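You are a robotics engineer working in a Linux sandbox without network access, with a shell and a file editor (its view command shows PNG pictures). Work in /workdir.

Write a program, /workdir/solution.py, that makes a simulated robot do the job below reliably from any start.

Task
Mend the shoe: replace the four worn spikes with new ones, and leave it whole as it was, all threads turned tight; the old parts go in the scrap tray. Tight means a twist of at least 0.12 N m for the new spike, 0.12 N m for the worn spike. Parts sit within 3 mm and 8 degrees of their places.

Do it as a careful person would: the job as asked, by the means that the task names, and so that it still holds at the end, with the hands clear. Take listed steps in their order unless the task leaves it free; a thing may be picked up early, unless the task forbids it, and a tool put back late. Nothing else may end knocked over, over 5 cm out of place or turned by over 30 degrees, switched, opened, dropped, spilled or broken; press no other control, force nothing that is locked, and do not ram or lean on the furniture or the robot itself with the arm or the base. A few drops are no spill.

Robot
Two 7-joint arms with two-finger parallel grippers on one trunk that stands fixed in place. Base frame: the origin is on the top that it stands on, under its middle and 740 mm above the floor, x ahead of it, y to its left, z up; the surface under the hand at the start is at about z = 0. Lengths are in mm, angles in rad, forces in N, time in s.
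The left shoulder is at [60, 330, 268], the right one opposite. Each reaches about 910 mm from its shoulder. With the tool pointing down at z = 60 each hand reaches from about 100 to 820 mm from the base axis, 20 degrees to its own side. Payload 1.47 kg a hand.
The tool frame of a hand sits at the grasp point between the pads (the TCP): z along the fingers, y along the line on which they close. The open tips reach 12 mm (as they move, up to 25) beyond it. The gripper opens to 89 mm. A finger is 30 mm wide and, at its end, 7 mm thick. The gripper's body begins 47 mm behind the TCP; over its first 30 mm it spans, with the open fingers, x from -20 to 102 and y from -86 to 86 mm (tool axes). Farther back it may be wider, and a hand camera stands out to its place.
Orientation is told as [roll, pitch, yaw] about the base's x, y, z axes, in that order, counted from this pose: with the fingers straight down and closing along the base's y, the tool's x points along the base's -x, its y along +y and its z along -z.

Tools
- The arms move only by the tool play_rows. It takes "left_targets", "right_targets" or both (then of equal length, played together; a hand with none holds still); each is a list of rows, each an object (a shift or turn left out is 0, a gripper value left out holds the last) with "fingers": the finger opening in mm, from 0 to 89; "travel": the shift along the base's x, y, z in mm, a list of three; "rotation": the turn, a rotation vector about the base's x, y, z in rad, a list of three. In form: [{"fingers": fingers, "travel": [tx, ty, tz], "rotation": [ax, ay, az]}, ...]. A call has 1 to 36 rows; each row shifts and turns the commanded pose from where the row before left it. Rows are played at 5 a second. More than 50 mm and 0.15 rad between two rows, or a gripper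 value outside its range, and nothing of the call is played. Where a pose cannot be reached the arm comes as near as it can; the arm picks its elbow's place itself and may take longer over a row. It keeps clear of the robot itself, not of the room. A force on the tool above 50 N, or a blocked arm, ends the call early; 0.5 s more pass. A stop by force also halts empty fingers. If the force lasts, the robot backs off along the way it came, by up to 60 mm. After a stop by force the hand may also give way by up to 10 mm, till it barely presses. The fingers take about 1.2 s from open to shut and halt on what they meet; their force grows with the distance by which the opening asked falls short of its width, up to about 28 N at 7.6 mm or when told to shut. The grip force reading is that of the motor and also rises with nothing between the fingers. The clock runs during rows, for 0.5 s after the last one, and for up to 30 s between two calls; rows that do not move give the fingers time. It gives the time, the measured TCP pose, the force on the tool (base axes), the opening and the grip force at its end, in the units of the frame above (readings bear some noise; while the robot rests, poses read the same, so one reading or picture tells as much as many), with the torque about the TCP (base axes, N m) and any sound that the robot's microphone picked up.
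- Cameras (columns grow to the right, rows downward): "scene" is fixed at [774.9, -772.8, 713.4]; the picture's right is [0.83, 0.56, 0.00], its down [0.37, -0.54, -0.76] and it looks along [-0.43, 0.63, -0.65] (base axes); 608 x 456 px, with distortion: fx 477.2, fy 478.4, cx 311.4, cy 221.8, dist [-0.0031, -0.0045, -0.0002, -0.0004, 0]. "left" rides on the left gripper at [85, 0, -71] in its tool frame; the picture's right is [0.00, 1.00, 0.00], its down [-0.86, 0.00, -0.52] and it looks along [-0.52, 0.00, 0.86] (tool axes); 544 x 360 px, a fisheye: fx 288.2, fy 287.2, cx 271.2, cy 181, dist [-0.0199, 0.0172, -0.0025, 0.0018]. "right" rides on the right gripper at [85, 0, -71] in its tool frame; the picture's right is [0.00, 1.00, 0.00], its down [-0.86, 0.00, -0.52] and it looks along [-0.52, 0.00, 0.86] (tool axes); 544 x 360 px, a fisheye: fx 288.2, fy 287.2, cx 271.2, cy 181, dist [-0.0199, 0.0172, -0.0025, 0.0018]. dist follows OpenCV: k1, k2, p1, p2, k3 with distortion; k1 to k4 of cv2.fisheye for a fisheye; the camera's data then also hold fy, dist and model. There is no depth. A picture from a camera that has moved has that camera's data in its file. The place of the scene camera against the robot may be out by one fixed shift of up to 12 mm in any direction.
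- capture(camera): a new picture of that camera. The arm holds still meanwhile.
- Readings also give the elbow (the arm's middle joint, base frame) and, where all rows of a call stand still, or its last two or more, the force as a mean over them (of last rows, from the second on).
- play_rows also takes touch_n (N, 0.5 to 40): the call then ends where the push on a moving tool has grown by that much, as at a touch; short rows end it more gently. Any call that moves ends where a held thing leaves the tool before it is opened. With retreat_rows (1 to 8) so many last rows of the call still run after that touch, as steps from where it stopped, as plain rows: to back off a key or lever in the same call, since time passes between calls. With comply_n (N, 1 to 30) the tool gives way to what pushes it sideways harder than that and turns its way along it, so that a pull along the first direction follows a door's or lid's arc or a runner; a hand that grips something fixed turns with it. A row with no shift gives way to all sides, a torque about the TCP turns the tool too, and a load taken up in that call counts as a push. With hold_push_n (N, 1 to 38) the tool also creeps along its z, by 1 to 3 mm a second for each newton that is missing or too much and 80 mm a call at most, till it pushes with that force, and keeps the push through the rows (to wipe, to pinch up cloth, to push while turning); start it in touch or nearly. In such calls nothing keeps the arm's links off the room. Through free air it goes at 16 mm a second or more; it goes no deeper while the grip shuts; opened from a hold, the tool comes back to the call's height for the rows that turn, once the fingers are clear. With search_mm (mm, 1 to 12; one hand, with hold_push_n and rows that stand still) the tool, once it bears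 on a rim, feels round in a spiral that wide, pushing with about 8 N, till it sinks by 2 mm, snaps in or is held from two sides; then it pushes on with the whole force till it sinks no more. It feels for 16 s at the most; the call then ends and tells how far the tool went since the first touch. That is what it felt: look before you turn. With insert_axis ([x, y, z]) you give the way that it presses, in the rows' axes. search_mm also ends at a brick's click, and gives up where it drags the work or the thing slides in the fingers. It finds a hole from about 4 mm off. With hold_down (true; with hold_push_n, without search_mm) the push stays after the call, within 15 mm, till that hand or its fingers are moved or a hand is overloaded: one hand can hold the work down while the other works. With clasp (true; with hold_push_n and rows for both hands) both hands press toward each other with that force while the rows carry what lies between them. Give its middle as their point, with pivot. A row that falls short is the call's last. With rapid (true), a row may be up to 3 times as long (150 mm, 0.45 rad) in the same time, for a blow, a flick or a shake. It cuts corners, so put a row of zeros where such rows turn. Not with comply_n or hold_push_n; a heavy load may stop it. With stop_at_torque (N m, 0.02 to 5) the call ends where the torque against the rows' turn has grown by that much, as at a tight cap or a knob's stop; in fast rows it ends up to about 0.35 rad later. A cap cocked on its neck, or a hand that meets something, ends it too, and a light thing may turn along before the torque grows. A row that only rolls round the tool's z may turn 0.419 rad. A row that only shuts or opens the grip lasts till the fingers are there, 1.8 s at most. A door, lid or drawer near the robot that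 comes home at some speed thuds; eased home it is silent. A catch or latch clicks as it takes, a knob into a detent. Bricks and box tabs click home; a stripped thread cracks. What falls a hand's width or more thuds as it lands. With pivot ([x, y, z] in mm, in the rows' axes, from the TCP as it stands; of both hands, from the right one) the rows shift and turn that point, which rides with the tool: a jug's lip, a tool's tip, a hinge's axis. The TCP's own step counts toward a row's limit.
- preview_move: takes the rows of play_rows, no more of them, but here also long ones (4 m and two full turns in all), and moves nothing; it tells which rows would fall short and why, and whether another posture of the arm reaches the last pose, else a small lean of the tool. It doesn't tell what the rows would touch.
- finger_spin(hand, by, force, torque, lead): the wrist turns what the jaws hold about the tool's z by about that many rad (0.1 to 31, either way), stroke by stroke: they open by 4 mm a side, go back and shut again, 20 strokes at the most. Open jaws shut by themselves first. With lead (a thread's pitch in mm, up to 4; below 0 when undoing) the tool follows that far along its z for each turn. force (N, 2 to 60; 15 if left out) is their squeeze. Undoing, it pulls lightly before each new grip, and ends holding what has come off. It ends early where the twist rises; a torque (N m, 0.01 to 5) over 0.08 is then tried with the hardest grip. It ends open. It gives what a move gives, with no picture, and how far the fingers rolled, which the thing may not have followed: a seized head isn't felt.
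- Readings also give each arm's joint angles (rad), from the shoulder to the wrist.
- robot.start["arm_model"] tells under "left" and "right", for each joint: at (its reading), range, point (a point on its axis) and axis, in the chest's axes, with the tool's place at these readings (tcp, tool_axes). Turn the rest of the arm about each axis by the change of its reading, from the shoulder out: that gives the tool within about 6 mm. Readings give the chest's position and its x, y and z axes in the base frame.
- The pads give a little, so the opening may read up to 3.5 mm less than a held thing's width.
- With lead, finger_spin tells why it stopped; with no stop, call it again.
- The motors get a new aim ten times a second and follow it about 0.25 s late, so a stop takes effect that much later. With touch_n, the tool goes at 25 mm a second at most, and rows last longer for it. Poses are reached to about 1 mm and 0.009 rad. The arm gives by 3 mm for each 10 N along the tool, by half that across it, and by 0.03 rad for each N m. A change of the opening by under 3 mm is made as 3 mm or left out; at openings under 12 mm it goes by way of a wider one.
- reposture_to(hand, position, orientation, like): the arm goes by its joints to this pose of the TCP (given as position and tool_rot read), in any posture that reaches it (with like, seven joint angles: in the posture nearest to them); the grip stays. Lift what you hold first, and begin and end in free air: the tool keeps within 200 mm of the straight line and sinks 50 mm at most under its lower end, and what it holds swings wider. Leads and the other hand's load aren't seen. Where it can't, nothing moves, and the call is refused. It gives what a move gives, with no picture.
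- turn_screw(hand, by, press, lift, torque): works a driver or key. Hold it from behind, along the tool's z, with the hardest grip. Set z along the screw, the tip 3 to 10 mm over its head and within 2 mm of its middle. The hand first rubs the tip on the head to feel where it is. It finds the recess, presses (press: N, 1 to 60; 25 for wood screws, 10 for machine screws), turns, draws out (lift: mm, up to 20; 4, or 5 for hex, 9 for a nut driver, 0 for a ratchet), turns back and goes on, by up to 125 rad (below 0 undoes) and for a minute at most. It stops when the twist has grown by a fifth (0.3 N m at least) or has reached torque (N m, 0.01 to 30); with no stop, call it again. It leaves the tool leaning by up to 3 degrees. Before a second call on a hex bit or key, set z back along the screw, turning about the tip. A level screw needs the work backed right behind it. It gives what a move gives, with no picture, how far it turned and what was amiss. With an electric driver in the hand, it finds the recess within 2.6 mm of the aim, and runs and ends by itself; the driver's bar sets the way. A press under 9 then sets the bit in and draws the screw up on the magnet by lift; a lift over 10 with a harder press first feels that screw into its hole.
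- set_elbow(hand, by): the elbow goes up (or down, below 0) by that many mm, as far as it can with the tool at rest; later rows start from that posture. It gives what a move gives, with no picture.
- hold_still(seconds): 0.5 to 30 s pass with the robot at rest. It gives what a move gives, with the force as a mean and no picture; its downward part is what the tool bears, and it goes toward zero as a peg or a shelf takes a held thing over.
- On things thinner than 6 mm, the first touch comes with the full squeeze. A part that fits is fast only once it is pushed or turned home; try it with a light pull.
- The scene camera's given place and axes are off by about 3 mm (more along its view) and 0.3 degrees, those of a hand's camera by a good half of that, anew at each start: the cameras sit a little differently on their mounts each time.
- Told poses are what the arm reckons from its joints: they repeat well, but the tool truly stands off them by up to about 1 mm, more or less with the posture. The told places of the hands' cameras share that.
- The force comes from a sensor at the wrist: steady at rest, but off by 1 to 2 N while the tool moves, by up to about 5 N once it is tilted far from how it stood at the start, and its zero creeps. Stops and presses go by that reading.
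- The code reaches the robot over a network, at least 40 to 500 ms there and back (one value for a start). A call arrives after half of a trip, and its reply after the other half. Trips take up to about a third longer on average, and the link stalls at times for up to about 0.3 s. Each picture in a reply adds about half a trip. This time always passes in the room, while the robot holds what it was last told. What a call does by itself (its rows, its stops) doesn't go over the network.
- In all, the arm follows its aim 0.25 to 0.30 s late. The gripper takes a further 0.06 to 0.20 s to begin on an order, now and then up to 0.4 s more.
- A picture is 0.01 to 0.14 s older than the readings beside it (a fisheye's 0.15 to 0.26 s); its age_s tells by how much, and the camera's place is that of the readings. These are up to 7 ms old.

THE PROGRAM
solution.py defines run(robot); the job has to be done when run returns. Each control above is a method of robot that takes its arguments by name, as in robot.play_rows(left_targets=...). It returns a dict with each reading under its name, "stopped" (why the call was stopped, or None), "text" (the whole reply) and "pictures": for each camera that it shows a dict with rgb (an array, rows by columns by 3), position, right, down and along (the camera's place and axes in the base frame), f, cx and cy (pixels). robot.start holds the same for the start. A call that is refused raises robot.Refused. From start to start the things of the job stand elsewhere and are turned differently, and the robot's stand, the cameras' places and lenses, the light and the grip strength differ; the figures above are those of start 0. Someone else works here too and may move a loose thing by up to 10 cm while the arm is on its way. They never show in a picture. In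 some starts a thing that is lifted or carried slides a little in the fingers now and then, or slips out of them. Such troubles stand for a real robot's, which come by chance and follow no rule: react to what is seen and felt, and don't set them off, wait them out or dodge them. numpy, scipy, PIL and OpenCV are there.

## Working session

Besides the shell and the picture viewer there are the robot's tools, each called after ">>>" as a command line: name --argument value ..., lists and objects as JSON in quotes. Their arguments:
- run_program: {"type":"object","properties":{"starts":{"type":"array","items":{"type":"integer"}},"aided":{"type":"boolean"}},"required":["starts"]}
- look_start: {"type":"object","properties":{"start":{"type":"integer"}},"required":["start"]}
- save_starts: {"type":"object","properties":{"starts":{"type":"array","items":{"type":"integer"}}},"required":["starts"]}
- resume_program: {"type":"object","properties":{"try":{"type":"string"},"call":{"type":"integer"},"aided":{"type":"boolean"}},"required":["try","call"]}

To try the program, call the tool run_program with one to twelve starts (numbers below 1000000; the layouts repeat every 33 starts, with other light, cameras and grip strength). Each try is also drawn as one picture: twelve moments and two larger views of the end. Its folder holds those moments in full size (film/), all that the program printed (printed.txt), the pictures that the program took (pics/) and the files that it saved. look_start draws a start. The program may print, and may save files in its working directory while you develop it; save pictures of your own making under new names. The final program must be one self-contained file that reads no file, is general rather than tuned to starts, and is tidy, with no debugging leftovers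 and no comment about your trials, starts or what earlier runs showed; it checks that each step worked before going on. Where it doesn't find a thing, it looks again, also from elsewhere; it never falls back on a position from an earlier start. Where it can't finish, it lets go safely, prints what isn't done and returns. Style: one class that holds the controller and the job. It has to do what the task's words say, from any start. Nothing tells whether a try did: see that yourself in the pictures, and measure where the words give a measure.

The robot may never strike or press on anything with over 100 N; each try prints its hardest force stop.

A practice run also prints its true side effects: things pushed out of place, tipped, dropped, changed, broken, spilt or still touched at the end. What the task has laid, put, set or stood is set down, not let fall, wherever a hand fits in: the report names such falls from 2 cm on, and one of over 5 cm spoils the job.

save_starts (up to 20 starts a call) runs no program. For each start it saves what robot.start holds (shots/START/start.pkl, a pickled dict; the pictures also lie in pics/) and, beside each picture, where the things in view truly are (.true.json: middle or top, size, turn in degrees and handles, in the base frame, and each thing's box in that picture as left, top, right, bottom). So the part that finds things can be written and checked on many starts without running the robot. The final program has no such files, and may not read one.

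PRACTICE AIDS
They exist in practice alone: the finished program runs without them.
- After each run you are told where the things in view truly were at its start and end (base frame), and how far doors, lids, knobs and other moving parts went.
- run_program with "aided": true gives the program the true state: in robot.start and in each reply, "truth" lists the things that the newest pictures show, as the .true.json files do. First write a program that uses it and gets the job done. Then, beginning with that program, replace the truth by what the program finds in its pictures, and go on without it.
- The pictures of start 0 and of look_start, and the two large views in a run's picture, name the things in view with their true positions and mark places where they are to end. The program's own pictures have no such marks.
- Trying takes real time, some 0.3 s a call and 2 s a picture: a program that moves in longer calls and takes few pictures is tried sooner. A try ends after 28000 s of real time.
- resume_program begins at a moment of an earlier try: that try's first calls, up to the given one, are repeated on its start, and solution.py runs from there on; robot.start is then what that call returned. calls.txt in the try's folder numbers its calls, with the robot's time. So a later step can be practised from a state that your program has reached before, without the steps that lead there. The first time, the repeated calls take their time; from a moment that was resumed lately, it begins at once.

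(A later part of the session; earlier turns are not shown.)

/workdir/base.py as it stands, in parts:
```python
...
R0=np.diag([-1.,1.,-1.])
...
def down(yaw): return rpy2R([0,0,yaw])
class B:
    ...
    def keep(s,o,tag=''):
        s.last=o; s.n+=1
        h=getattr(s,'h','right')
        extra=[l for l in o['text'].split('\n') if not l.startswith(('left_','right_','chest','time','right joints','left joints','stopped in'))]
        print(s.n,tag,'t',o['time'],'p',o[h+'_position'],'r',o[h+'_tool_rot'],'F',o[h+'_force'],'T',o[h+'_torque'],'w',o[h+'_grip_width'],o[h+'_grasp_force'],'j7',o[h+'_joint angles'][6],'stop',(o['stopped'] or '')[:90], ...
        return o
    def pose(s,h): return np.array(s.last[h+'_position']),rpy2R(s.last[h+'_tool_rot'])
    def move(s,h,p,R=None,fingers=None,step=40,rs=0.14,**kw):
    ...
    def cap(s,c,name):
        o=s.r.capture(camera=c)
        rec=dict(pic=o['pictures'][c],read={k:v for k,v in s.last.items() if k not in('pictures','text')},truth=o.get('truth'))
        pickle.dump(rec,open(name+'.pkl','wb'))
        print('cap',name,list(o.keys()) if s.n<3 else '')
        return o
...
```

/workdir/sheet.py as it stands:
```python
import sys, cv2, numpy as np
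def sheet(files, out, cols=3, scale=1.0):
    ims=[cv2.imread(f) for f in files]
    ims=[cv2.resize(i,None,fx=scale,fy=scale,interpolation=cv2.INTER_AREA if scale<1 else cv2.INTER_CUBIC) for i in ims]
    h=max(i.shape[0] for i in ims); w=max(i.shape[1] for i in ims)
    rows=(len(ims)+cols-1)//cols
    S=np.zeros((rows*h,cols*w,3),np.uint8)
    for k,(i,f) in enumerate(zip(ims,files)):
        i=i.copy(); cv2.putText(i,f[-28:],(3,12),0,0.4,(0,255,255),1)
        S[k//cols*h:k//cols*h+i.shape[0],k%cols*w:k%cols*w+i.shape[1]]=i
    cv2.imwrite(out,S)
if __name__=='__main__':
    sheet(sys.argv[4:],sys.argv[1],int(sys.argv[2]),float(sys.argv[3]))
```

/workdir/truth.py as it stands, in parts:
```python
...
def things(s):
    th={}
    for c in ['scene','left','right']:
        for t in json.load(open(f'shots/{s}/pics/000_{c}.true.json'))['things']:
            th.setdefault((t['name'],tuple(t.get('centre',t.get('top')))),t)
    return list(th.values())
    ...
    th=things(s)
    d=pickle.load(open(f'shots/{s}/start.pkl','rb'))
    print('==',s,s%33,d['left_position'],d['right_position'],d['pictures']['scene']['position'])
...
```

>>> resume_program --try "005_start0" --call 13 --aided true

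```text
start 0: the program ran to its end; ended at 129 s after 34 calls; force stops 0; side effects: none; picture: runs/006_start0/film.png
truly, at the start (base frame, mm): new spike middle [659.0, -372.0, 7.0], turned 9.0 degrees; new spike middle [342.0, -323.0, 7.0], turned -84.0 degrees; new spike middle [344.0, -179.0, 141.0], turned -45.0 degrees; new spike middle [342.0, -255.0, 141.0], turned -45.0 degrees; new spike middle [435.0, -494.0, 7.0], turned -92.0 degrees; new spike middle [416.0, -322.0, 141.0], turned -45.0 degrees; new spike middle [452.0, -286.0, 141.0], turned -45.0 degrees; new spike middle [462.0, -214.0, 7.0], turned -110.0 degrees; worn spike middle [290.0, -168.0, 140.0], turned -45.0 degrees; worn spike middle [303.0, -221.0, 140.0], turned -45.0 degrees; worn spike middle [382.0, -215.0, 140.0], turned -45.0 degrees; worn spike middle [470.0, -339.0, 140.0], turned -45.0 degrees; scrap top [191.0, -64.0, 4.0], turned -45.0 degrees; spike block middle [562.0, -435.0, 8.0], turned -45.0 degrees; scrap tray middle [191.0, -64.0, 15.0], turned -45.0 degrees
truly, at the end (base frame, mm): new spike middle [659.0, -372.0, 7.0], turned 9.0 degrees; new spike middle [342.0, -323.0, 7.0], turned -84.0 degrees; new spike middle [344.0, -179.0, 141.0], turned -45.0 degrees; new spike middle [342.0, -255.0, 141.0], turned -45.0 degrees; new spike middle [470.0, -339.0, 141.0], turned -119.0 degrees; new spike middle [416.0, -322.0, 141.0], turned -45.0 degrees; new spike middle [452.0, -286.0, 141.0], turned -45.0 degrees; new spike middle [462.0, -214.0, 7.0], turned -110.0 degrees; worn spike middle [290.0, -168.0, 140.0], turned -45.0 degrees; worn spike middle [303.0, -221.0, 140.0], turned -45.0 degrees; worn spike middle [382.0, -215.0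, 140.0], turned -45.0 degrees; worn spike middle [181.0, -52.0, 10.0], turned -180.0 degrees; scrap top [191.0, -63.0, 4.0], turned -45.0 degrees; spike block middle [562.0, -435.0, 8.0], turned -45.0 degrees; scrap tray middle [191.0, -63.0, 15.0], turned -45.0 degrees
87 stop  []
cap c3 
11 move [ 435 -494   29] t 75.6 p [435.9, -494.3, 30.0] r [-0.002, 0.0, 0.002] F [-0.1, 0.2, -0.4] T [-0.03, -0.01, -0.01] w 39.9 0.0 j7 -2.765 stop  []
cap c4 
    truth new spike [435.0, -494.0, 7.0] -92.0 0 [0.0, 15.0]
12 grip 0 t 77.9 p [435.7, -494.2, 30.0] r [-0.004, 0.0, 0.002] F [0.0, 0.2, -0.3] T [-0.03, 0.0, 0.0] w 24.8 28.5 j7 -2.765 stop  []
cap c5 
    truth new spike [435.0, -494.0, 7.0] -92.0 0 [0.0, 15.0]
13 move [ 435 -494  200] t 79.9 p [434.3, -494.1, 200.0] r [0.0, -0.002, 0.002] F [-0.4, -0.4, -0.3] T [0.05, -0.05, 0.0] w 24.8 27.3 j7 -2.929 stop  []
cap c6 
    truth new spike [434.0, -494.0, 177.0] -92.0 0 [170.0, 185.0]
14 move [ 470.3 -338.9  185. ] t 82.1 p [452.2, -415.0, 192.1] r [0.003, 0.002, 0.74] F [-0.2, 0.3, -0.1] T [-0.05, -0.02, 0.0] w 24.8 28.1 j7 -3.056 stop  ['right hand out of reach, approached as far as the arm can: row 6 (row 6: joint 2, 7 at its end (1 is at the shoulder); short by 6.0 mm and 0.07 rad)']
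cap c7 
15 move [ 470.3 -338.9  172. ] t 88.5 p [470.9, -340.2, 173.6] r [0.002, -0.005, 0.738] F [0.1, 0.5, -0.4] T [-0.08, 0.02, 0.0] w 24.8 27.9 j7 -2.934 stop  []
cap c8 
    truth new spike [471.0, -340.0, 151.0] -49.0 0 [143.0, 158.0]
16 move [ 470.3 -338.9  160. ] t 90.9 p [470.8, -338.7, 169.2] r [0.004, -0.005, 0.742] F [-0.2, -0.1, -0.1] T [0.01, -0.02, 0.0] w 24.8 28.0 j7 -2.936 stop stopped in row 7 (right hand): the force on the tool changed by as much as was asked; the  []
cap c9 
    truth new spike [470.0, -339.0, 146.0] -54.0 0 [139.0, 154.0]
17 spin {'by': 6.283, 'force': 20, 'lead': 3.0, 'torque': 0.2} t 110.6 p [469.7, -339.1, 165.0] r [-0.005, 0.004, -2.41] F [-0.2, 0.3, -0.2] T [-0.06, -0.02, -0.01] w 37.3 0.0 j7 -0.593 stop  ['fingers rolled: 6.283', 'strokes: 3']
cap d0 
    truth new spike [470.0, -339.0, 141.0] -56.0 0 [134.0, 149.0]
18 spin {'by': 6.283, 'force': 20, 'lead': 3.0, 'torque': 0.2} t 126.0 p [470.1, -339.4, 164.0] r [0.0, -0.005, 2.44] F [-0.1, -0.1, 0.1] T [0.01, -0.01, -0.01] w 37.3 0.0 j7 0.773 stop the twist at the wrist rose to the torque asked for ['fingers rolled: 1.204', 'strokes: 3', 'stopped: the twist at the wrist rose to the torque asked for']
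cap d1 
    truth new spike [470.0, -339.0, 141.0] -119.0 0 [134.0, 148.0]
19 move [ 470.3 -338.9  190. ] t 128.2 p [470.0, -339.0, 190.2] r [0.0, -0.005, 2.44] F [0.0, -0.1, -0.3] T [0.02, 0.01, 0.0] w 37.3 0.1 j7 0.796 stop  []
cap d4 
    truth new spike [470.0, -339.0, 141.0] -119.0 0 [134.0, 148.0]
```

```bash
cd /workdir; cut -c1-400 runs/006_start0/printed.txt | head -18;  python3 sheet.py v/a.png 3 1.0 $(ls runs/006_start0/pics/*.png | tail -n 14)
```

```text
1 move [ 470.3 -338.9  230. ] t 46.1 p [470.7, -339.2, 230.0] r [0.004, 0.005, -1.0] F [-0.7, 0.0, -0.3] T [-0.01, -0.1, -0.01] w 24.1 27.8 j7 -2.073 stop  []
2 move [180 -53 230] t 49.8 p [181.0, -53.8, 230.3] r [-0.002, -0.007, -0.782] F [-0.7, 0.1, -0.5] T [-0.02, -0.11, -0.01] w 24.1 28.5 j7 -1.323 stop  []
cap c0 ['stopped', 'text', 'taken', 'truth', 'pictures']
3 move [180 -53 200] t 53.0 p [180.3, -52.7, 198.2] r [-0.001, 0.005, -2.306] F [-0.2, 0.1, -0.3] T [-0.01, -0.03, 0.0] w 24.1 27.4 j7 0.024 stop  []
cap c0b 
4 move [180 -53 200] t 59.3 p [179.4, -51.8, 201.2] r [0.0, 0.0, 0.785] F [-0.1, 0.0, -0.3] T [0.0, -0.01, -0.01] w 24.1 28.0 j7 -2.724 stop  []
cap c0c 
5 move [180 -53  60] t 61.9 p [180.1, -53.9, 60.6] r [0.0, 0.0, 0.785] F [-0.4, 0.1, -0.3] T [-0.01, -0.06, 0.0] w 24.1 27.4 j7 -2.738 stop  []
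6 move [180 -53  25] t 64.8 p [180.3, -53.0, 33.8] r [0.0, 0.0, 0.785] F [-0.3, -0.3, 0.4] T [-0.01, -0.02, -0.01] w 24.1 27.4 j7 -2.747 stop stopped in row 11 (right hand): the force on the tool changed by as much as was asked; the []
7 grip 34 t 66.2 p [180.3, -53.0, 33.8] r [0.0, 0.0, 0.785] F [-0.3, -0.1, -0.2] T [0.01, -0.04, -0.01] w 34.0 0.1 j7 -2.747 stop  []
cap c1 
    truth worn spike [181.0, -52.0, 10.0] -180.0 0 [4.0, 16.0]
    truth scrap tray [191.0, -63.0, 15.0] -45.0 0 [0.0, 30.0]
8 move [180 -53 230] t 68.2 p [179.5, -53.4, 229.0] r [0.002, -0.002, 0.785] F [-0.4, 0.1, -0.4] T [-0.02, -0.05, 0.0] w 34.0 0.0 j7 -2.728 stop  []
cap c2 
    truth worn spike [181.0, -52.0, 10.0] -180.0 0 [4.0, 16.0]
    truth scrap tray [191.0, -63.0, 15.0] -45.0 0 [0.0, 30.0]
9 move [ 435 -494  230] t 71.8 p [435.8, -494.7, 231.2] r [0.004, 0.003, 0.002] F [-0.1, 0.3, -0.4] T [-0.05, 0.0, -0.01] w 39.9 0.0 j7 -2.936 stop  []
```

View /workdir/v/a.png

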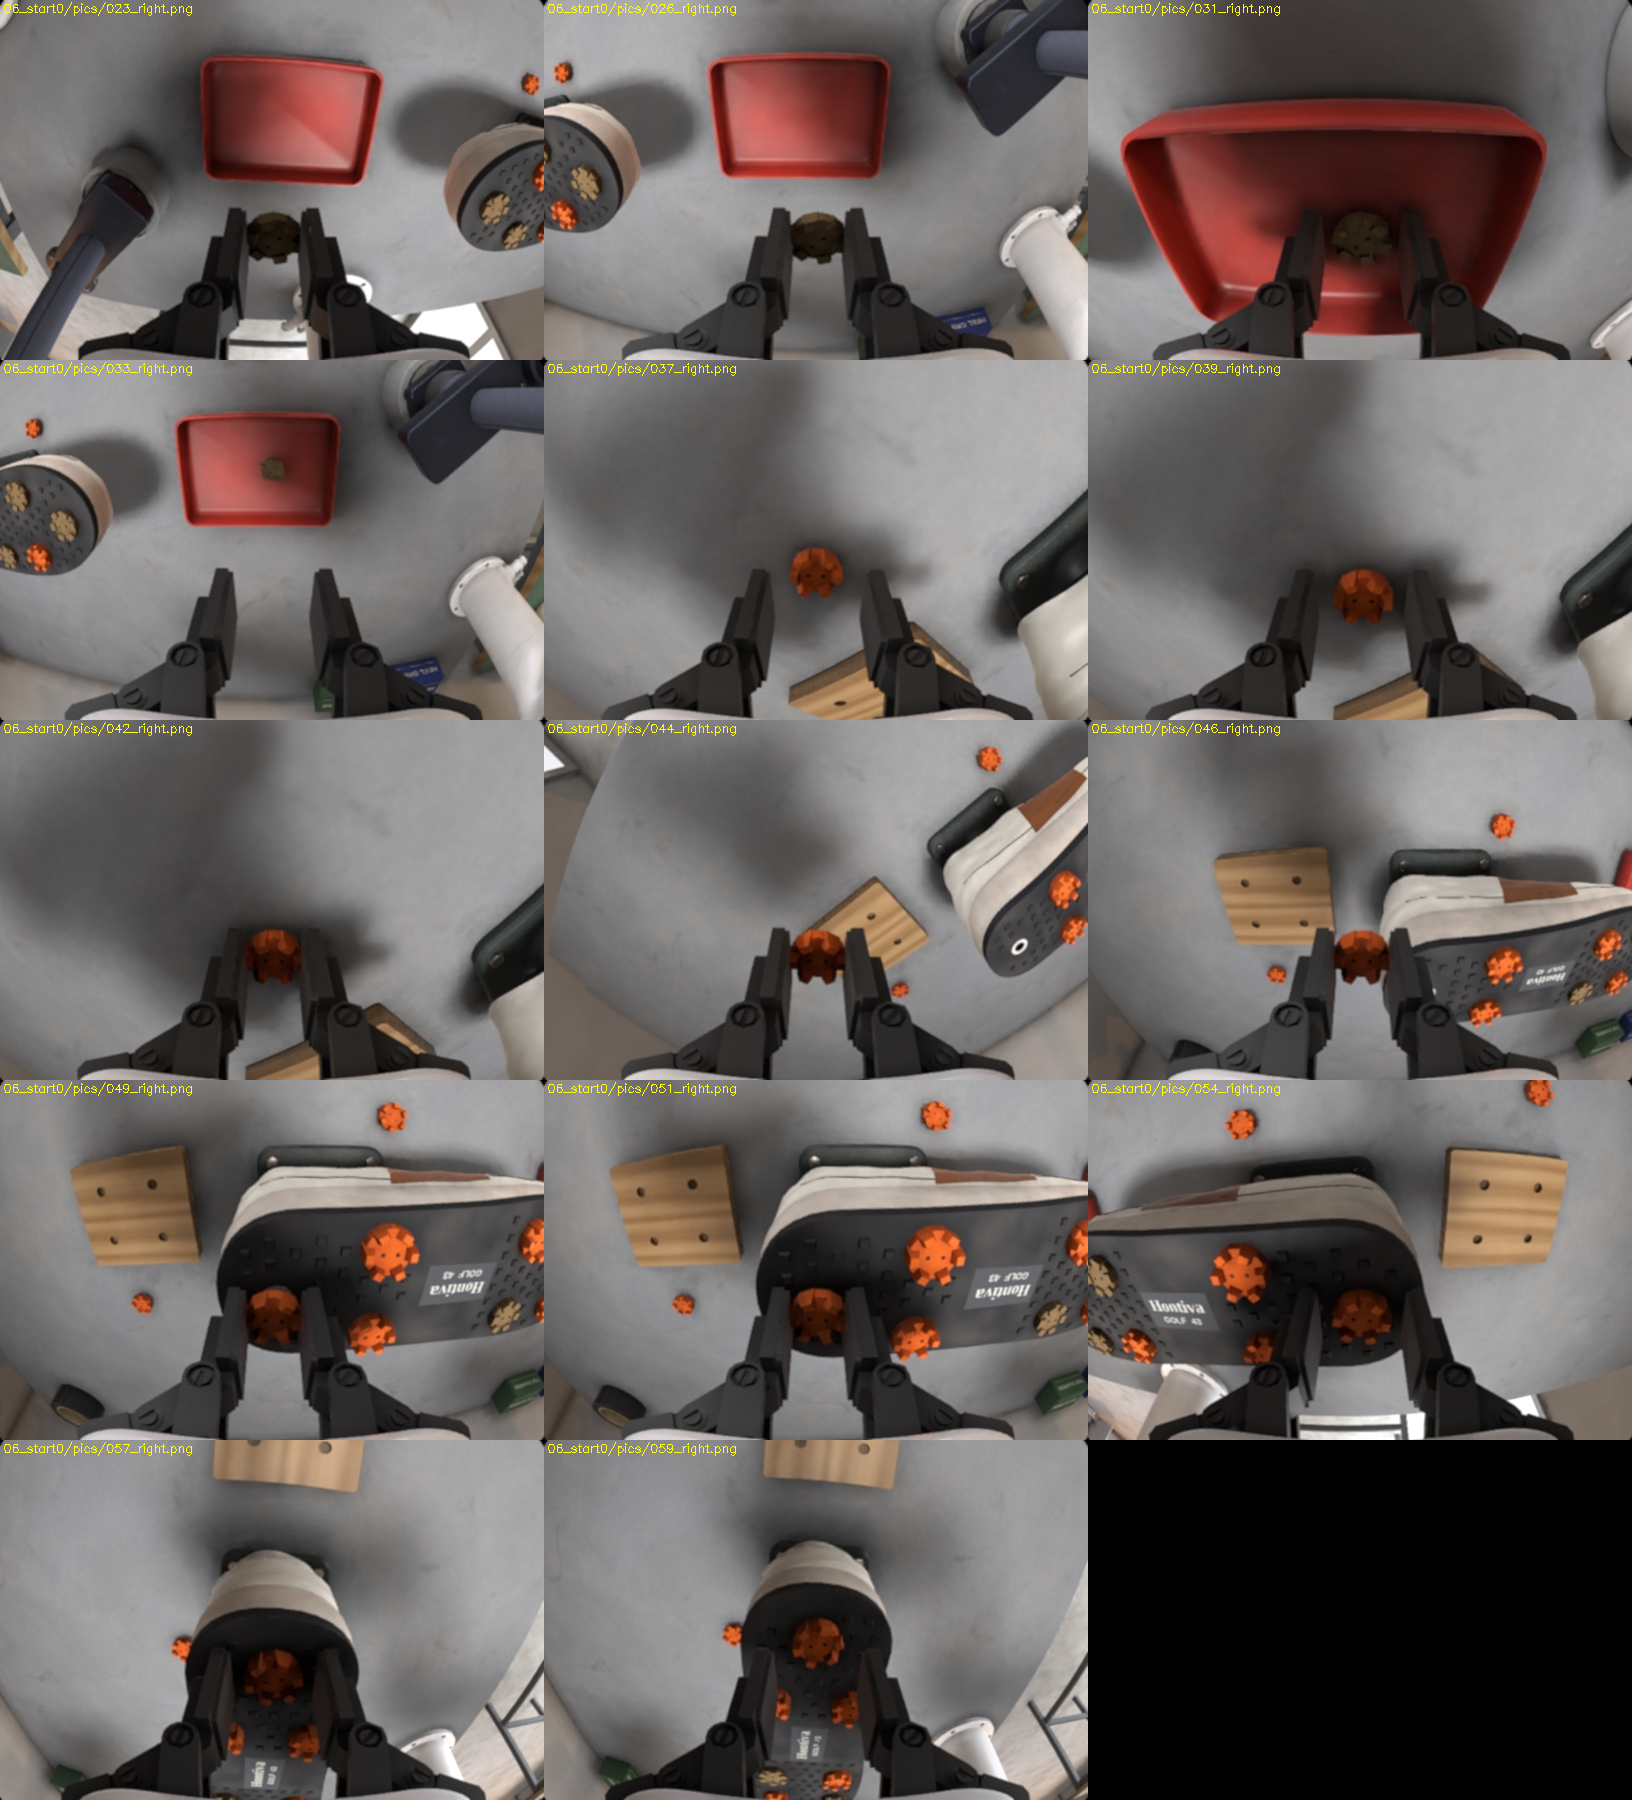

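```bash
cd /workdir; cat > e4.py <<'E'
def run(robot):
    b=B(robot); h='right'
    def pv(h,p,R):
        p0,Ra=b.pose(h)
        try:
            o=robot.preview_move(**{h+'_targets':[{'travel':(np.array(p)-p0).tolist(),'rotation':Rot.from_matrix(R@Ra.T).as_rotvec().tolist()}]})
            print('preview',p,o)
        except robot.Refused as e: print('refused',e)
    pv('right',[0,0,200],down(0)); pv('right',[100,0,30],down(0)); pv('right',[400,-300,200],down(-1)); pv('left',[-38,165,30],down(0));pv('left',[376,-433,372],down(0))
    # left camera looks at the right hand from the side
    b.move('right',[470,-230,330],down(0),fingers=35)
    Rl=np.array([[0,0,0],[0,0,0],[0,0,0.]])
    # camera axis horizontal toward -y: tool z tilted
    Rl=Rot.from_euler('z',-np.pi/2).as_matrix()@Rot.from_euler('y',-np.radians(50)).as_matrix()@R0
    b.move('left',[470,20,400],Rl)
    b.cap('left','g0'); b.h='right'
    for i,y in enumerate((-0.8,-1.57,-2.36,-3.14,-3.93,-4.71)):
        if i==0:
            b.keep(robot.reposture_to(hand='right',position=[470,-230,330],orientation=[0,0,y],like=[-0.5,-0.3,0.5,1.8,0.2,1.6,-2.3]),'repost')
        b.move('right',[470,-230,330],down(y)); b.cap('left','g%d'%(i+1))
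    b.move('left',[300,200,400],down(0),fingers=89)
    b.move('left',[250,120,300],down(-2.6)); b.cap('left','p0')
    b.move('left',[200,100,200],Rot.from_euler('z',-2.68).as_matrix()@Rot.from_euler('y',-0.5).as_matrix()@R0); b.cap('left','p1')
    b.move('left',[250,0,250],Rot.from_euler('z',3.14).as_matrix()@Rot.from_euler('y',-0.5).as_matrix()@R0); b.cap('left','p2')
    b.move('left',[300,200,400],down(-2))
    b.move('right',[300,-120,300],down(-4.71),fingers=89); b.cap('right','s0')
    b.move('right',[340,-280,330],down(-3.93+3.14-1.57)); b.cap('right','s1')
    b.move('right',[380,-260,330],down(-0.785)); b.cap('right','s2')
    b.move('right',[520,-330,330],down(-2.356)); 
    b.move('right',[490,-140,200],Rot.from_euler('z',-2.356).as_matrix()@Rot.from_euler('y',-0.4).as_matrix()@R0); 
    b.move('right',[490,-140,90],Rot.from_euler('z',-2.356).as_matrix()@Rot.from_euler('y',-0.6).as_matrix()@R0); b.cap('right','s3')
    b.move('right',[490,-140,250],down(-2.356))
E
cat base.py e4.py > solution.py
```

```text
(no output)
```

>>> run_program --starts '[0]' --aided true

```text
start 0: the program ran to its end; ended at 59 s after 40 calls; force stops 0; side effects: pressed on wallx+ with the arm or base; picture: runs/007_start0/film.png
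truly, at the start (base frame, mm): new spike middle [659.0, -372.0, 7.0], turned 9.0 degrees; new spike middle [342.0, -323.0, 7.0], turned -84.0 degrees; new spike middle [344.0, -179.0, 141.0], turned -45.0 degrees; new spike middle [342.0, -255.0, 141.0], turned -45.0 degrees; new spike middle [435.0, -494.0, 7.0], turned -92.0 degrees; new spike middle [416.0, -322.0, 141.0], turned -45.0 degrees; new spike middle [452.0, -286.0, 141.0], turned -45.0 degrees; new spike middle [462.0, -214.0, 7.0], turned -110.0 degrees; worn spike middle [290.0, -168.0, 140.0], turned -45.0 degrees; worn spike middle [303.0, -221.0, 140.0], turned -45.0 degrees; worn spike middle [382.0, -215.0, 140.0], turned -45.0 degrees; worn spike middle [470.0, -339.0, 140.0], turned -45.0 degrees; scrap top [191.0, -64.0, 4.0], turned -45.0 degrees; spike block middle [562.0, -435.0, 8.0], turned -45.0 degrees; scrap tray middle [191.0, -64.0, 15.0], turned -45.0 degrees
truly, at the end (base frame, mm): new spike middle [659.0, -372.0, 7.0], turned 9.0 degrees; new spike middle [342.0, -323.0, 7.0], turned -84.0 degrees; new spike middle [344.0, -179.0, 141.0], turned -45.0 degrees; new spike middle [342.0, -255.0, 141.0], turned -45.0 degrees; new spike middle [435.0, -494.0, 7.0], turned -92.0 degrees; new spike middle [416.0, -322.0, 141.0], turned -45.0 degrees; new spike middle [452.0, -286.0, 141.0], turned -45.0 degrees; new spike middle [462.0, -214.0, 7.0], turned -110.0 degrees; worn spike middle [290.0, -168.0, 140.0], turned -45.0 degrees; worn spike middle [303.0, -221.0, 140.0], turned -45.0 degrees; worn spike middle [382.0, -215.0, 140.0], turned -45.0 degrees; worn spike middle [470.0, -339.0, 140.0], turned -45.0 degrees; scrap top [191.0, -64.0, 4.0], turned -45.0 degrees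; toe guards carton middle [382.0, 353.0, 28.0], turned -47.0 degrees; spike block middle [562.0, -435.0, 8.0], turned -45.0 degrees; scrap tray middle [191.0, -64.0, 15.0], turned -45.0 degrees
70.9, 156.2, 340.6] r [-0.023, -0.016, -1.295] F [-0.1, -0.5, 0.4] T [0.08, -0.01, 0.0] w 88.8 0.0 j7 -3.056 stop stopped in row 3 (left hand): the arm was blocked (forearm on something outside); the comm ['the left forearm leant on something, up to 78 N', 'hardest press of base, trunk or arm so far: 91 N', 'stops so far: 4']
cap p2 
14 move [300 200 400] t 40.4 p [264.0, 162.2, 333.6] r [-0.007, 0.021, -1.361] F [-0.4, -0.4, -0.1] T [0.04, -0.05, 0.0] w 88.8 0.0 j7 -3.061 stop stopped in row 2 (left hand): the arm was blocked (forearm on something outside); the comm ['the left forearm leant on something, up to 384 N', 'hardest press of base, trunk or arm so far: 383 N', 'stops so far: 5']
15 move [ 300 -120  300] t 42.3 p [298.7, -120.5, 299.9] r [-0.003, 0.002, 1.574] F [-0.5, 0.0, 0.0] T [0.02, -0.07, -0.01] w 88.8 0.0 j7 1.466 stop  ['the left forearm leant on something, up to 61 N', 'hardest press of base, trunk or arm so far: 383 N', 'stops so far: 5']
cap s0 
16 move [ 340 -280  330] t 46.7 p [340.3, -280.7, 329.9] r [0.0, -0.002, -2.357] F [-0.6, 0.1, -0.3] T [-0.02, -0.08, -0.01] w 88.8 0.0 j7 -0.81 stop  ['the left forearm leant on something, up to 13 N', 'hardest press of base, trunk or arm so far: 383 N', 'stops so far: 5']
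cap s1 
17 move [ 380 -260  330] t 50.2 p [380.1, -259.7, 330.4] r [0.004, 0.002, -0.786] F [-0.2, 0.1, -0.5] T [0.0, -0.02, 0.0] w 88.8 0.1 j7 -2.171 stop  ['the left forearm leant on something, up to 4 N', 'hardest press of base, trunk or arm so far: 383 N', 'stops so far: 5']
cap s2 
18 move [ 520 -330  330] t 53.5 p [520.3, -330.8, 330.2] r [-0.002, -0.002, -2.358] F [-0.4, 0.6, -0.2] T [-0.08, -0.05, 0.0] w 88.8 0.0 j7 -0.792 stop  ['hardest press of base, trunk or arm so far: 383 N', 'stops so far: 5']
19 move [ 490 -140  200] t 55.5 p [490.6, -140.5, 200.1] r [0.002, -0.398, -2.36] F [0.0, 0.0, -0.1] T [-0.02, -0.02, -0.02] w 88.8 0.0 j7 -0.204 stop  ['hardest press of base, trunk or arm so far: 383 N', 'stops so far: 5']
20 move [ 490 -140   90] t 56.8 p [491.0, -138.7, 90.2] r [-0.002, -0.604, -2.352] F [-0.2, 0.1, 0.0] T [-0.02, -0.04, 0.0] w 88.8 0.1 j7 -0.129 stop  ['hardest press of base, trunk or arm so far: 383 N', 'stops so far: 5']
cap s3 
21 move [ 490 -140  250] t 59.0 p [488.6, -141.6, 250.6] r [0.0, 0.002, -2.354] F [-0.2, 0.2, -0.2] T [-0.03, -0.03, 0.0] w 88.8 0.1 j7 -0.379 stop  ['the left forearm leant on something, up to 13 N', 'hardest press of base, trunk or arm so far: 383 N', 'stops so far: 5']
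```

```bash
cd /workdir; cut -c1-700 runs/007_start0/printed.txt | head -24
```

```text
preview [0, 0, 200] {'stopped': None, 'text': "right hand would fall short: row 1 (row 1: the arm would meet the robot's body; short by 263.0 mm and 0.0 rad; no clear posture reaches the last pose from here; it does with the tool turned by [0.367, 0.367, 0.0] rad about the base axes)", 'right hand would fall short': "row 1 (row 1: the arm would meet the robot's body; short by 263.0 mm and 0.0 rad; no clear posture reaches the last pose from here; it does with the tool turned by [0.367, 0.367, 0.0] rad about the base axes)", 'truth': [{'name': 'new spike', 'centre': [659.0, -372.0, 7.0], 'size': [25.0, 25.0, 14.0], 'yaw': 9.0, 'tilt': 0, 'foot_top_z': [0.0, 15.0]}, {'name': 'new spike', 'cent
preview [100, 0, 30] {'stopped': None, 'text': "right hand would fall short: row 1 (row 1: the arm would meet the robot's body; short by 321.0 mm and 0.0 rad; no clear posture reaches the last pose from here; it does with the tool turned by [-0.192, 0.192, 0.0] rad about the base axes)", 'right hand would fall short': "row 1 (row 1: the arm would meet the robot's body; short by 321.0 mm and 0.0 rad; no clear posture reaches the last pose from here; it does with the tool turned by [-0.192, 0.192, 0.0] rad about the base axes)", 'truth': [{'name': 'new spike', 'centre': [659.0, -372.0, 7.0], 'size': [25.0, 25.0, 14.0], 'yaw': 9.0, 'tilt': 0, 'foot_top_z': [0.0, 15.0]}, {'name': 'new spike', 'c
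preview [400, -300, 200] {'stopped': None, 'text': 'every row is in reach', 'every row is in reach': '', 'truth': [{'name': 'new spike', 'centre': [659.0, -372.0, 7.0], 'size': [25.0, 25.0, 14.0], 'yaw': 9.0, 'tilt': 0, 'foot_top_z': [0.0, 15.0]}, {'name': 'new spike', 'centre': [342.0, -323.0, 7.0], 'size': [25.0, 25.0, 14.0], 'yaw': -84.0, 'tilt': 0, 'foot_top_z': [0.0, 15.0]}, {'name': 'new spike', 'centre': [344.0, -179.0, 141.0], 'size': [25.0, 25.0, 14.0], 'yaw': -45.0, 'tilt': 0, 'foot_top_z': [134.0, 148.0]}, {'name': 'new spike', 'centre': [342.0, -255.0, 141.0], 'size': [25.0, 25.0, 14.0], 'yaw': -45.0, 'tilt': 0, 'foot_top_z': [134.0, 148.0]}, {'name': 'new spike', 'centre': [435.
preview [-38, 165, 30] {'stopped': None, 'text': "left hand would fall short: row 1 (row 1: the arm would meet the robot's body; short by 28.0 mm and 0.0 rad; another posture of the arm reaches the last pose)", 'left hand would fall short': "row 1 (row 1: the arm would meet the robot's body; short by 28.0 mm and 0.0 rad; another posture of the arm reaches the last pose)", 'truth': [{'name': 'new spike', 'centre': [659.0, -372.0, 7.0], 'size': [25.0, 25.0, 14.0], 'yaw': 9.0, 'tilt': 0, 'foot_top_z': [0.0, 15.0]}, {'name': 'new spike', 'centre': [342.0, -323.0, 7.0], 'size': [25.0, 25.0, 14.0], 'yaw': -84.0, 'tilt': 0, 'foot_top_z': [0.0, 15.0]}, {'name': 'new spike', 'centre': [344.0, -179.0,
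preview [376, -433, 372] {'stopped': None, 'text': 'left hand would fall short: row 1 (row 1: the arm is stretched; short by 243.0 mm and 0.0 rad; no clear posture reaches the last pose from here)', 'left hand would fall short': 'row 1 (row 1: the arm is stretched; short by 243.0 mm and 0.0 rad; no clear posture reaches the last pose from here)', 'truth': [{'name': 'new spike', 'centre': [659.0, -372.0, 7.0], 'size': [25.0, 25.0, 14.0], 'yaw': 9.0, 'tilt': 0, 'foot_top_z': [0.0, 15.0]}, {'name': 'new spike', 'centre': [342.0, -323.0, 7.0], 'size': [25.0, 25.0, 14.0], 'yaw': -84.0, 'tilt': 0, 'foot_top_z': [0.0, 15.0]}, {'name': 'new spike', 'centre': [344.0, -179.0, 141.0], 'size': [25.0, 25
1 move [ 470 -230  330] t 2.8 p [470.7, -229.5, 330.7] r [0.0, 0.004, -0.002] F [-0.1, 0.2, -0.4] T [-0.03, -0.02, 0.01] w 34.6 0.1 j7 2.997 stop  []
2 move [470  20 400] t 6.5 p [430.9, 0.1, 397.3] r [-0.169, -0.605, -1.01] F [0.4, -0.1, 0.4] T [0.04, 0.06, -0.05] w 88.8 0.1 j7 -3.04 stop stopped in row 11 (left hand): the arm was blocked (forearm on something outside); the com ['the left forearm leant on something, up to 56 N', 'hardest press of base, trunk or arm so far: 55 N', 'stops so far: 1']
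cap g0 ['stopped', 'text', 'taken', 'truth', 'pictures']
3 repost t 13.6 p [469.9, -229.8, 329.5] r [0.003, 0.002, -0.796] F [-0.4, 0.4, -0.1] T [-0.05, -0.06, 0.0] w 34.6 0.1 j7 -2.251 stop  ['hardest press of base, trunk or arm so far: 55 N', 'stops so far: 1']
4 move [ 470 -230  330] t 14.5 p [470.5, -230.7, 330.4] r [-0.005, 0.003, -0.806] F [-0.3, 0.2, -0.4] T [-0.04, -0.04, 0.0] w 34.6 0.0 j7 -2.238 stop  ['hardest press of base, trunk or arm so far: 55 N', 'stops so far: 1']
cap g1 
5 move [ 470 -230  330] t 16.8 p [469.7, -229.7, 329.6] r [-0.002, -0.005, -1.567] F [-0.3, 0.3, -0.4] T [-0.04, -0.04, 0.0] w 34.6 0.0 j7 -1.496 stop  ['hardest press of base, trunk or arm so far: 55 N', 'stops so far: 1']
cap g2 
6 move [ 470 -230  330] t 19.0 p [470.5, -230.6, 330.6] r [0.004, 0.0, -2.362] F [-0.5, 0.4, -0.2] T [-0.06, -0.07, 0.0] w 34.6 0.1 j7 -0.764 stop  ['hardest press of base, trunk or arm so far: 55 N', 'stops so far: 1']
cap g3 
7 move [ 470 -230  330] t 21.1 p [469.3, -229.6, 329.4] r [0.0, -0.002, -3.138] F [-0.5, 0.6, -0.2] T [-0.09, -0.07, 0.0] w 34.6 0.1 j7 -0.056 stop  ['hardest press of base, trunk or arm so far: 55 N', 'stops so far: 1']
cap g4 
8 move [ 470 -230  330] t 23.4 p [470.1, -230.1, 330.6] r [0.003, 0.002, 2.349] F [-0.4, 0.3, -0.1] T [-0.05, -0.06, 0.0] w 34.6 0.1 j7 0.639 stop  ['hardest press of base, trunk or arm so far: 55 N', 'stops so far: 1']
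cap g5 
9 move [ 470 -230  330] t 25.6 p [470.1, -230.5, 330.2] r [0.0, 0.002, 1.578] F [-0.1, 0.2, -0.3] T [-0.05, -0.04, 0.01] w 34.6 0.0 j7 1.281 stop  ['hardest press of base, trunk or arm so far: 55 N', 'stops so far: 1']
cap g6 
10 move [300 200 400] t 28.4 p [300.8, 199.7, 399.7] r [-0.001, -0.002, 0.005] F [0.1, 0.0, 0.0] T [0.01, 0.0, 0.01] w 88.8 0.0 j7 -2.126 stop  ['hardest press of base, trunk or arm so far: 55 N', 'stops so far: 1']
11 move [250 120 300] t 32.7 p [276.5, 165.2, 353.0] r [0.007, 0.003, -1.164] F [-0.1, -0.4, 0.1] T [0.06, 0.0, 0.01] w 88.8 0.0 j7 -2.932 stop stopped in row 10 (left hand): the arm was blocked (forearm on something outside); the com ['the left forearm leant on something, up to 91 N', 'hardest press of base, trunk or arm so far: 91 N', 'stops so far: 2']
cap p0 
```

View /workdir/runs/007_start0/film.png

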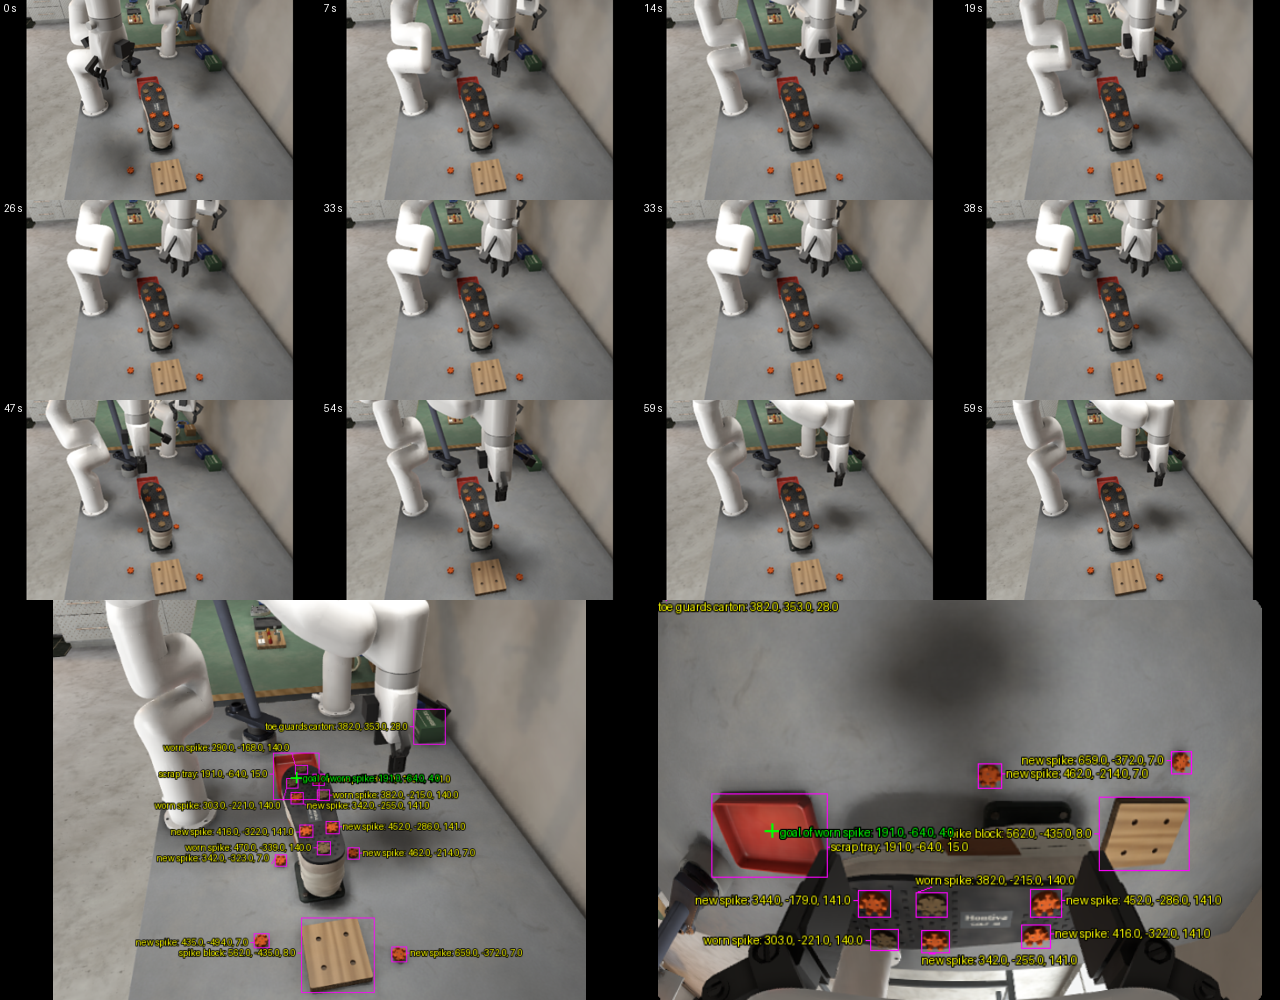

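```bash
cd /workdir; cat > cam.py <<'E'
import numpy as np, cv2, pickle, json
def proj(c,P):
    P=np.asarray(P,float); d=P-np.asarray(c['position'])
    x=d@np.asarray(c['right']);y=d@np.asarray(c['down']);z=d@np.asarray(c['along'])
    k=c['dist']
    if c['model']=='fisheye':
        r=np.hypot(x,y)+1e-9; t=np.arctan2(r,z); t2=t*t
        s=t*(1+t2*(k[0]+t2*(k[1]+t2*(k[2]+t2*k[3]))))/r
        a,b=x*s,y*s
    else:
        z=np.where(z<1,1,z);a=x/z;b=y/z;r2=a*a+b*b;s=1+r2*(k[0]+r2*(k[1]+r2*k[4]))
        a,b=a*s+2*k[2]*a*b+k[3]*(r2+2*a*a),b*s+k[2]*(r2+2*b*b)+2*k[3]*a*b
    return np.stack([c['cx']+c['f']*a,c['cy']+c['fy']*b],-1)
def shoepose(th):
    W=np.array([t['centre'] for t in th if t['name']=='worn spike']);yaw=[t['yaw'] for t in th if t['name']=='worn spike'][0]
    a=np.radians(yaw);u=np.array([np.cos(a),np.sin(a)])
    heel=W[np.argmax(W[:,:2]@u),:2]
    return heel,a
E
python3 - <<'E'
import sys;sys.path.insert(0,'/workdir')
from cam import *; from truth import things
out=[];pat=[]
for s in range(33):
    th=things(s);o,a=shoepose(th);R=np.array([[np.cos(a),-np.sin(a)],[np.sin(a),np.cos(a)]])
    P=np.array([t['centre'] for t in th if 'spike'==t['name'][-5:] and t['centre'][2]>100])
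    q=(P[:,:2]-o)@R; q=q[np.lexsort((q[:,1],np.round(q[:,0]/20)))] ; 
    q=np.array(sorted(q.tolist(),key=lambda v:(v[0]+v[1]*0.1)));pat.append(q-q.mean(0))
    print(s,'base L',np.round((np.array([60,330])-o)@R),'R',np.round((np.array([60,-330])-o)@R),'pole',np.round(-o@R),'spikes',[tuple(int(v) for v in (np.array(t['centre'][:2])-o)@R) for t in th if t['name']=='new spike' and t['centre'][2]<50],'tray',[tuple(int(v) for v in (np.array(t['centre'][:2])-o)@R)+(int((t['yaw']-np.degrees(a))%180),) for t in th if t['name']=='scrap tray'])
    if s in (0,5,9,13,18,20,24,25,28,29,30,32):
        d=pickle.load(open(f'shots/{s}/start.pkl','rb'));c=d['pictures']['scene']
        g=np.stack(np.meshgrid(np.arange(-1100,900,4.),np.arange(800,-700,-4.)),-1)
        W=np.concatenate([g@R.T+o,np.zeros(g.shape[:2]+(1,))],-1);uv=proj(c,W).astype(np.float32)
        im=cv2.remap(c['rgb'][...,::-1].copy(),uv[...,0],uv[...,1],cv2.INTER_LINEAR)
        for y in (400,500,-400): cv2.line(im,(0,(800-y)//4),(500,(800-y)//4),(0,255,0),1)
        for x in (-800,0,600): cv2.line(im,((x+1100)//4,0),((x+1100)//4,400),(0,255,0),1)
        cv2.putText(im,str(s),(3,15),0,.5,(0,255,255));out.append(im)
m=np.mean(pat,0);print(np.round(m-m[-1],2))
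cv2.imwrite('v/a.png',np.vstack([np.hstack(out[i:i+3]) for i in range(0,12,3)]))
E
python3 sheet.py v/b.png 3 1 $(ls runs/007_start0/pics/*.png | tail -n +4 | sed -n '2p;3p;4p;5p;6p;7p;11p;12p;13p;14p')
```

```text
0 base L [-763.  183.] R [-296. -284.] pole [-572.  -93.] spikes [(156, 110), (-101, -79), (84, -134), (-94, 82)] tray [(-391, -2, 0)]
1 base L [-663.  183.] R [-196. -284.] pole [-472.  -93.] spikes [(216, 5), (-64, 113), (-87, -106), (174, -85)] tray [(-304, -14, 48)]
2 base L [-763.  183.] R [-296. -284.] pole [-572.  -93.] spikes [(64, -111), (142, -89), (-185, -103), (-27, -85)] tray [(-342, -35, 90)]
3 base L [-713.  182.] R [-246. -284.] pole [-522.  -93.] spikes [(85, 91), (185, 98), (239, -48), (190, -86)] tray []
4 base L [-663.  233.] R [-196. -234.] pole [-472.  -43.] spikes [(14, 113), (11, -77), (98, -120), (248, 7)] tray []
5 base L [ 469. -218.] R [  2. 248.] pole [278.  57.] spikes [(51, 112), (-60, 125), (-106, -108), (79, -115)] tray [(-340, -28, 41)]
6 base L [ 469. -218.] R [  2. 248.] pole [278.  57.] spikes [(245, -51), (-20, -75), (-159, -94), (36, -106)] tray [(-340, 9, 14)]
7 base L [ 419. -269.] R [-48. 198.] pole [228.   7.] spikes [(-209, -121), (26, -104), (-111, -91), (48, 82)] tray [(-325, 31, 83)]
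8 base L [-663.  183.] R [-196. -284.] pole [-472.  -93.] spikes [(-169, 101), (57, -84), (30, 212), (-117, -74)] tray [(-316, -4, 62)]
9 base L [-763.  183.] R [-296. -284.] pole [-572.  -93.] spikes [(81, 85), (219, -46), (126, -106), (125, 86)] tray [(-284, 13, 120)]
10 base L [-663.  183.] R [-196. -284.] pole [-472.  -93.] spikes [(-21, 95), (-87, 103), (-45, -92), (229, 91)] tray [(-325, 10, 7)]
11 base L [-663.  183.] R [-196. -284.] pole [-472.  -93.] spikes [(149, -95), (235, 71), (214, -94), (4, -140)] tray [(-297, -19, 160)]
12 base L [-763.  183.] R [-296. -284.] pole [-572.  -93.] spikes [(-35, -125), (156, 114), (50, 76), (-33, 100)] tray [(-323, 6, 40)]
13 base L [-152. -183.] R [ 508. -183.] pole [ 178. -243.] spikes [(100, -99), (251, 18), (178, -120), (17, 59)] tray [(-342, -18, 2)]
14 base L [-713.  233.] R [-246. -233.] pole [-522.  -42.] spikes [(235, -78), (219, 57), (-57, -102), (-149, 113)] tray [(-313, -35, 52)]
15 base L [-663.  183.] R [-196. -284.] pole [-472.  -93.] spikes [(-219, -83), (-147, -84), (92, 54), (-47, 67)] tray [(-324, 24, 90)]
16 base L [-763.  183.] R [-296. -284.] pole [-572.  -93.] spikes [(223, 72), (48, -105), (-123, 123), (166, -101)] tray [(-391, -2, 0)]
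17 base L [-763.  183.] R [-296. -284.] pole [-572.  -93.] spikes [(187, 88), (31, 104), (-190, 110), (58, -92)] tray [(-325, -16, 174)]
18 base L [-752. -183.] R [ -92. -183.] pole [-422. -243.] spikes [(1, 119), (112, 97), (215, -26), (6, 64)] tray [(-342, -18, 59)]
19 base L [-663.  183.] R [-196. -284.] pole [-472.  -93.] spikes [(55, -113), (249, -68), (-120, -103), (48, 30)] tray [(-290, -4, 3)]
20 base L [   2. -234.] R [469. 233.] pole [278. -43.] spikes [(71, 75), (188, -186), (-29, 74), (-144, 63)] tray [(-392, -3, 0)]
21 base L [-663.  183.] R [-196. -284.] pole [-472.  -93.] spikes [(-31, 102), (224, -33), (217, -82), (154, -121)] tray [(-296, 7, 67)]
22 base L [-402. -133.] R [ 258. -133.] pole [ -72. -193.] spikes [(-21, -75), (91, -104), (-194, -123), (242, 78)] tray [(-319, 25, 128)]
23 base L [-663.  183.] R [-196. -284.] pole [-472.  -93.] spikes [(-87, 107), (63, -97), (-138, 103), (-114, -132)] tray [(-340, -14, 97)]
24 base L [ 469. -218.] R [  2. 248.] pole [278.  57.] spikes [(-32, -94), (24, -68), (68, 103), (227, -69)] tray [(-391, -2, 0)]
25 base L [-302. -133.] R [ 358. -133.] pole [  28. -193.] spikes [(-140, -95), (253, 24), (96, 112), (221, -77)] tray [(-340, 20, 10)]
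26 base L [-502. -133.] R [ 158. -133.] pole [-172. -193.] spikes [(11, -120), (78, 103), (189, 81), (37, -45)] tray []
27 base L [-663.  183.] R [-196. -284.] pole [-472.  -93.] spikes [(-149, 100), (188, 91), (-125, -130), (-67, 119)] tray [(-313, -15, 146)]
28 base L [ -47. -284.] R [419. 183.] pole [228. -93.] spikes [(52, -29), (212, 60), (-28, 192), (89, -117)] tray [(-321, 33, 118)]
29 base L [-763.  183.] R [-296. -284.] pole [-572.  -93.] spikes [(91, 110), (-55, -62), (246, 70), (139, -27)] tray [(-391, -2, 0)]
30 base L [ 469. -218.] R [  2. 248.] pole [278.  57.] spikes [(-120, -90), (70, -116), (27, 95), (239, -21)] tray [(-328, -54, 105)]
31 base L [ 469. -218.] R [  2. 248.] pole [278.  57.] spikes [(135, 118), (258, -27), (-55, -107), (190, -67)] tray [(-328, -37, 76)]
32 base L [-763.  233.] R [-296. -234.] pole [-572.  -43.] spikes [(33, 96), (227, -65), (-156, 113), (130, 103)] tray [(-293, -16, 143)]
[[-247.91   -6.8 ]
 [-201.79  -34.89]
 [-201.92   24.23]
 [-149.92  -31.1 ]
 [-149.96   25.26]
 [ -49.94  -25.9 ]
 [ -49.94   25.02]
 [   0.      0.  ]]
```

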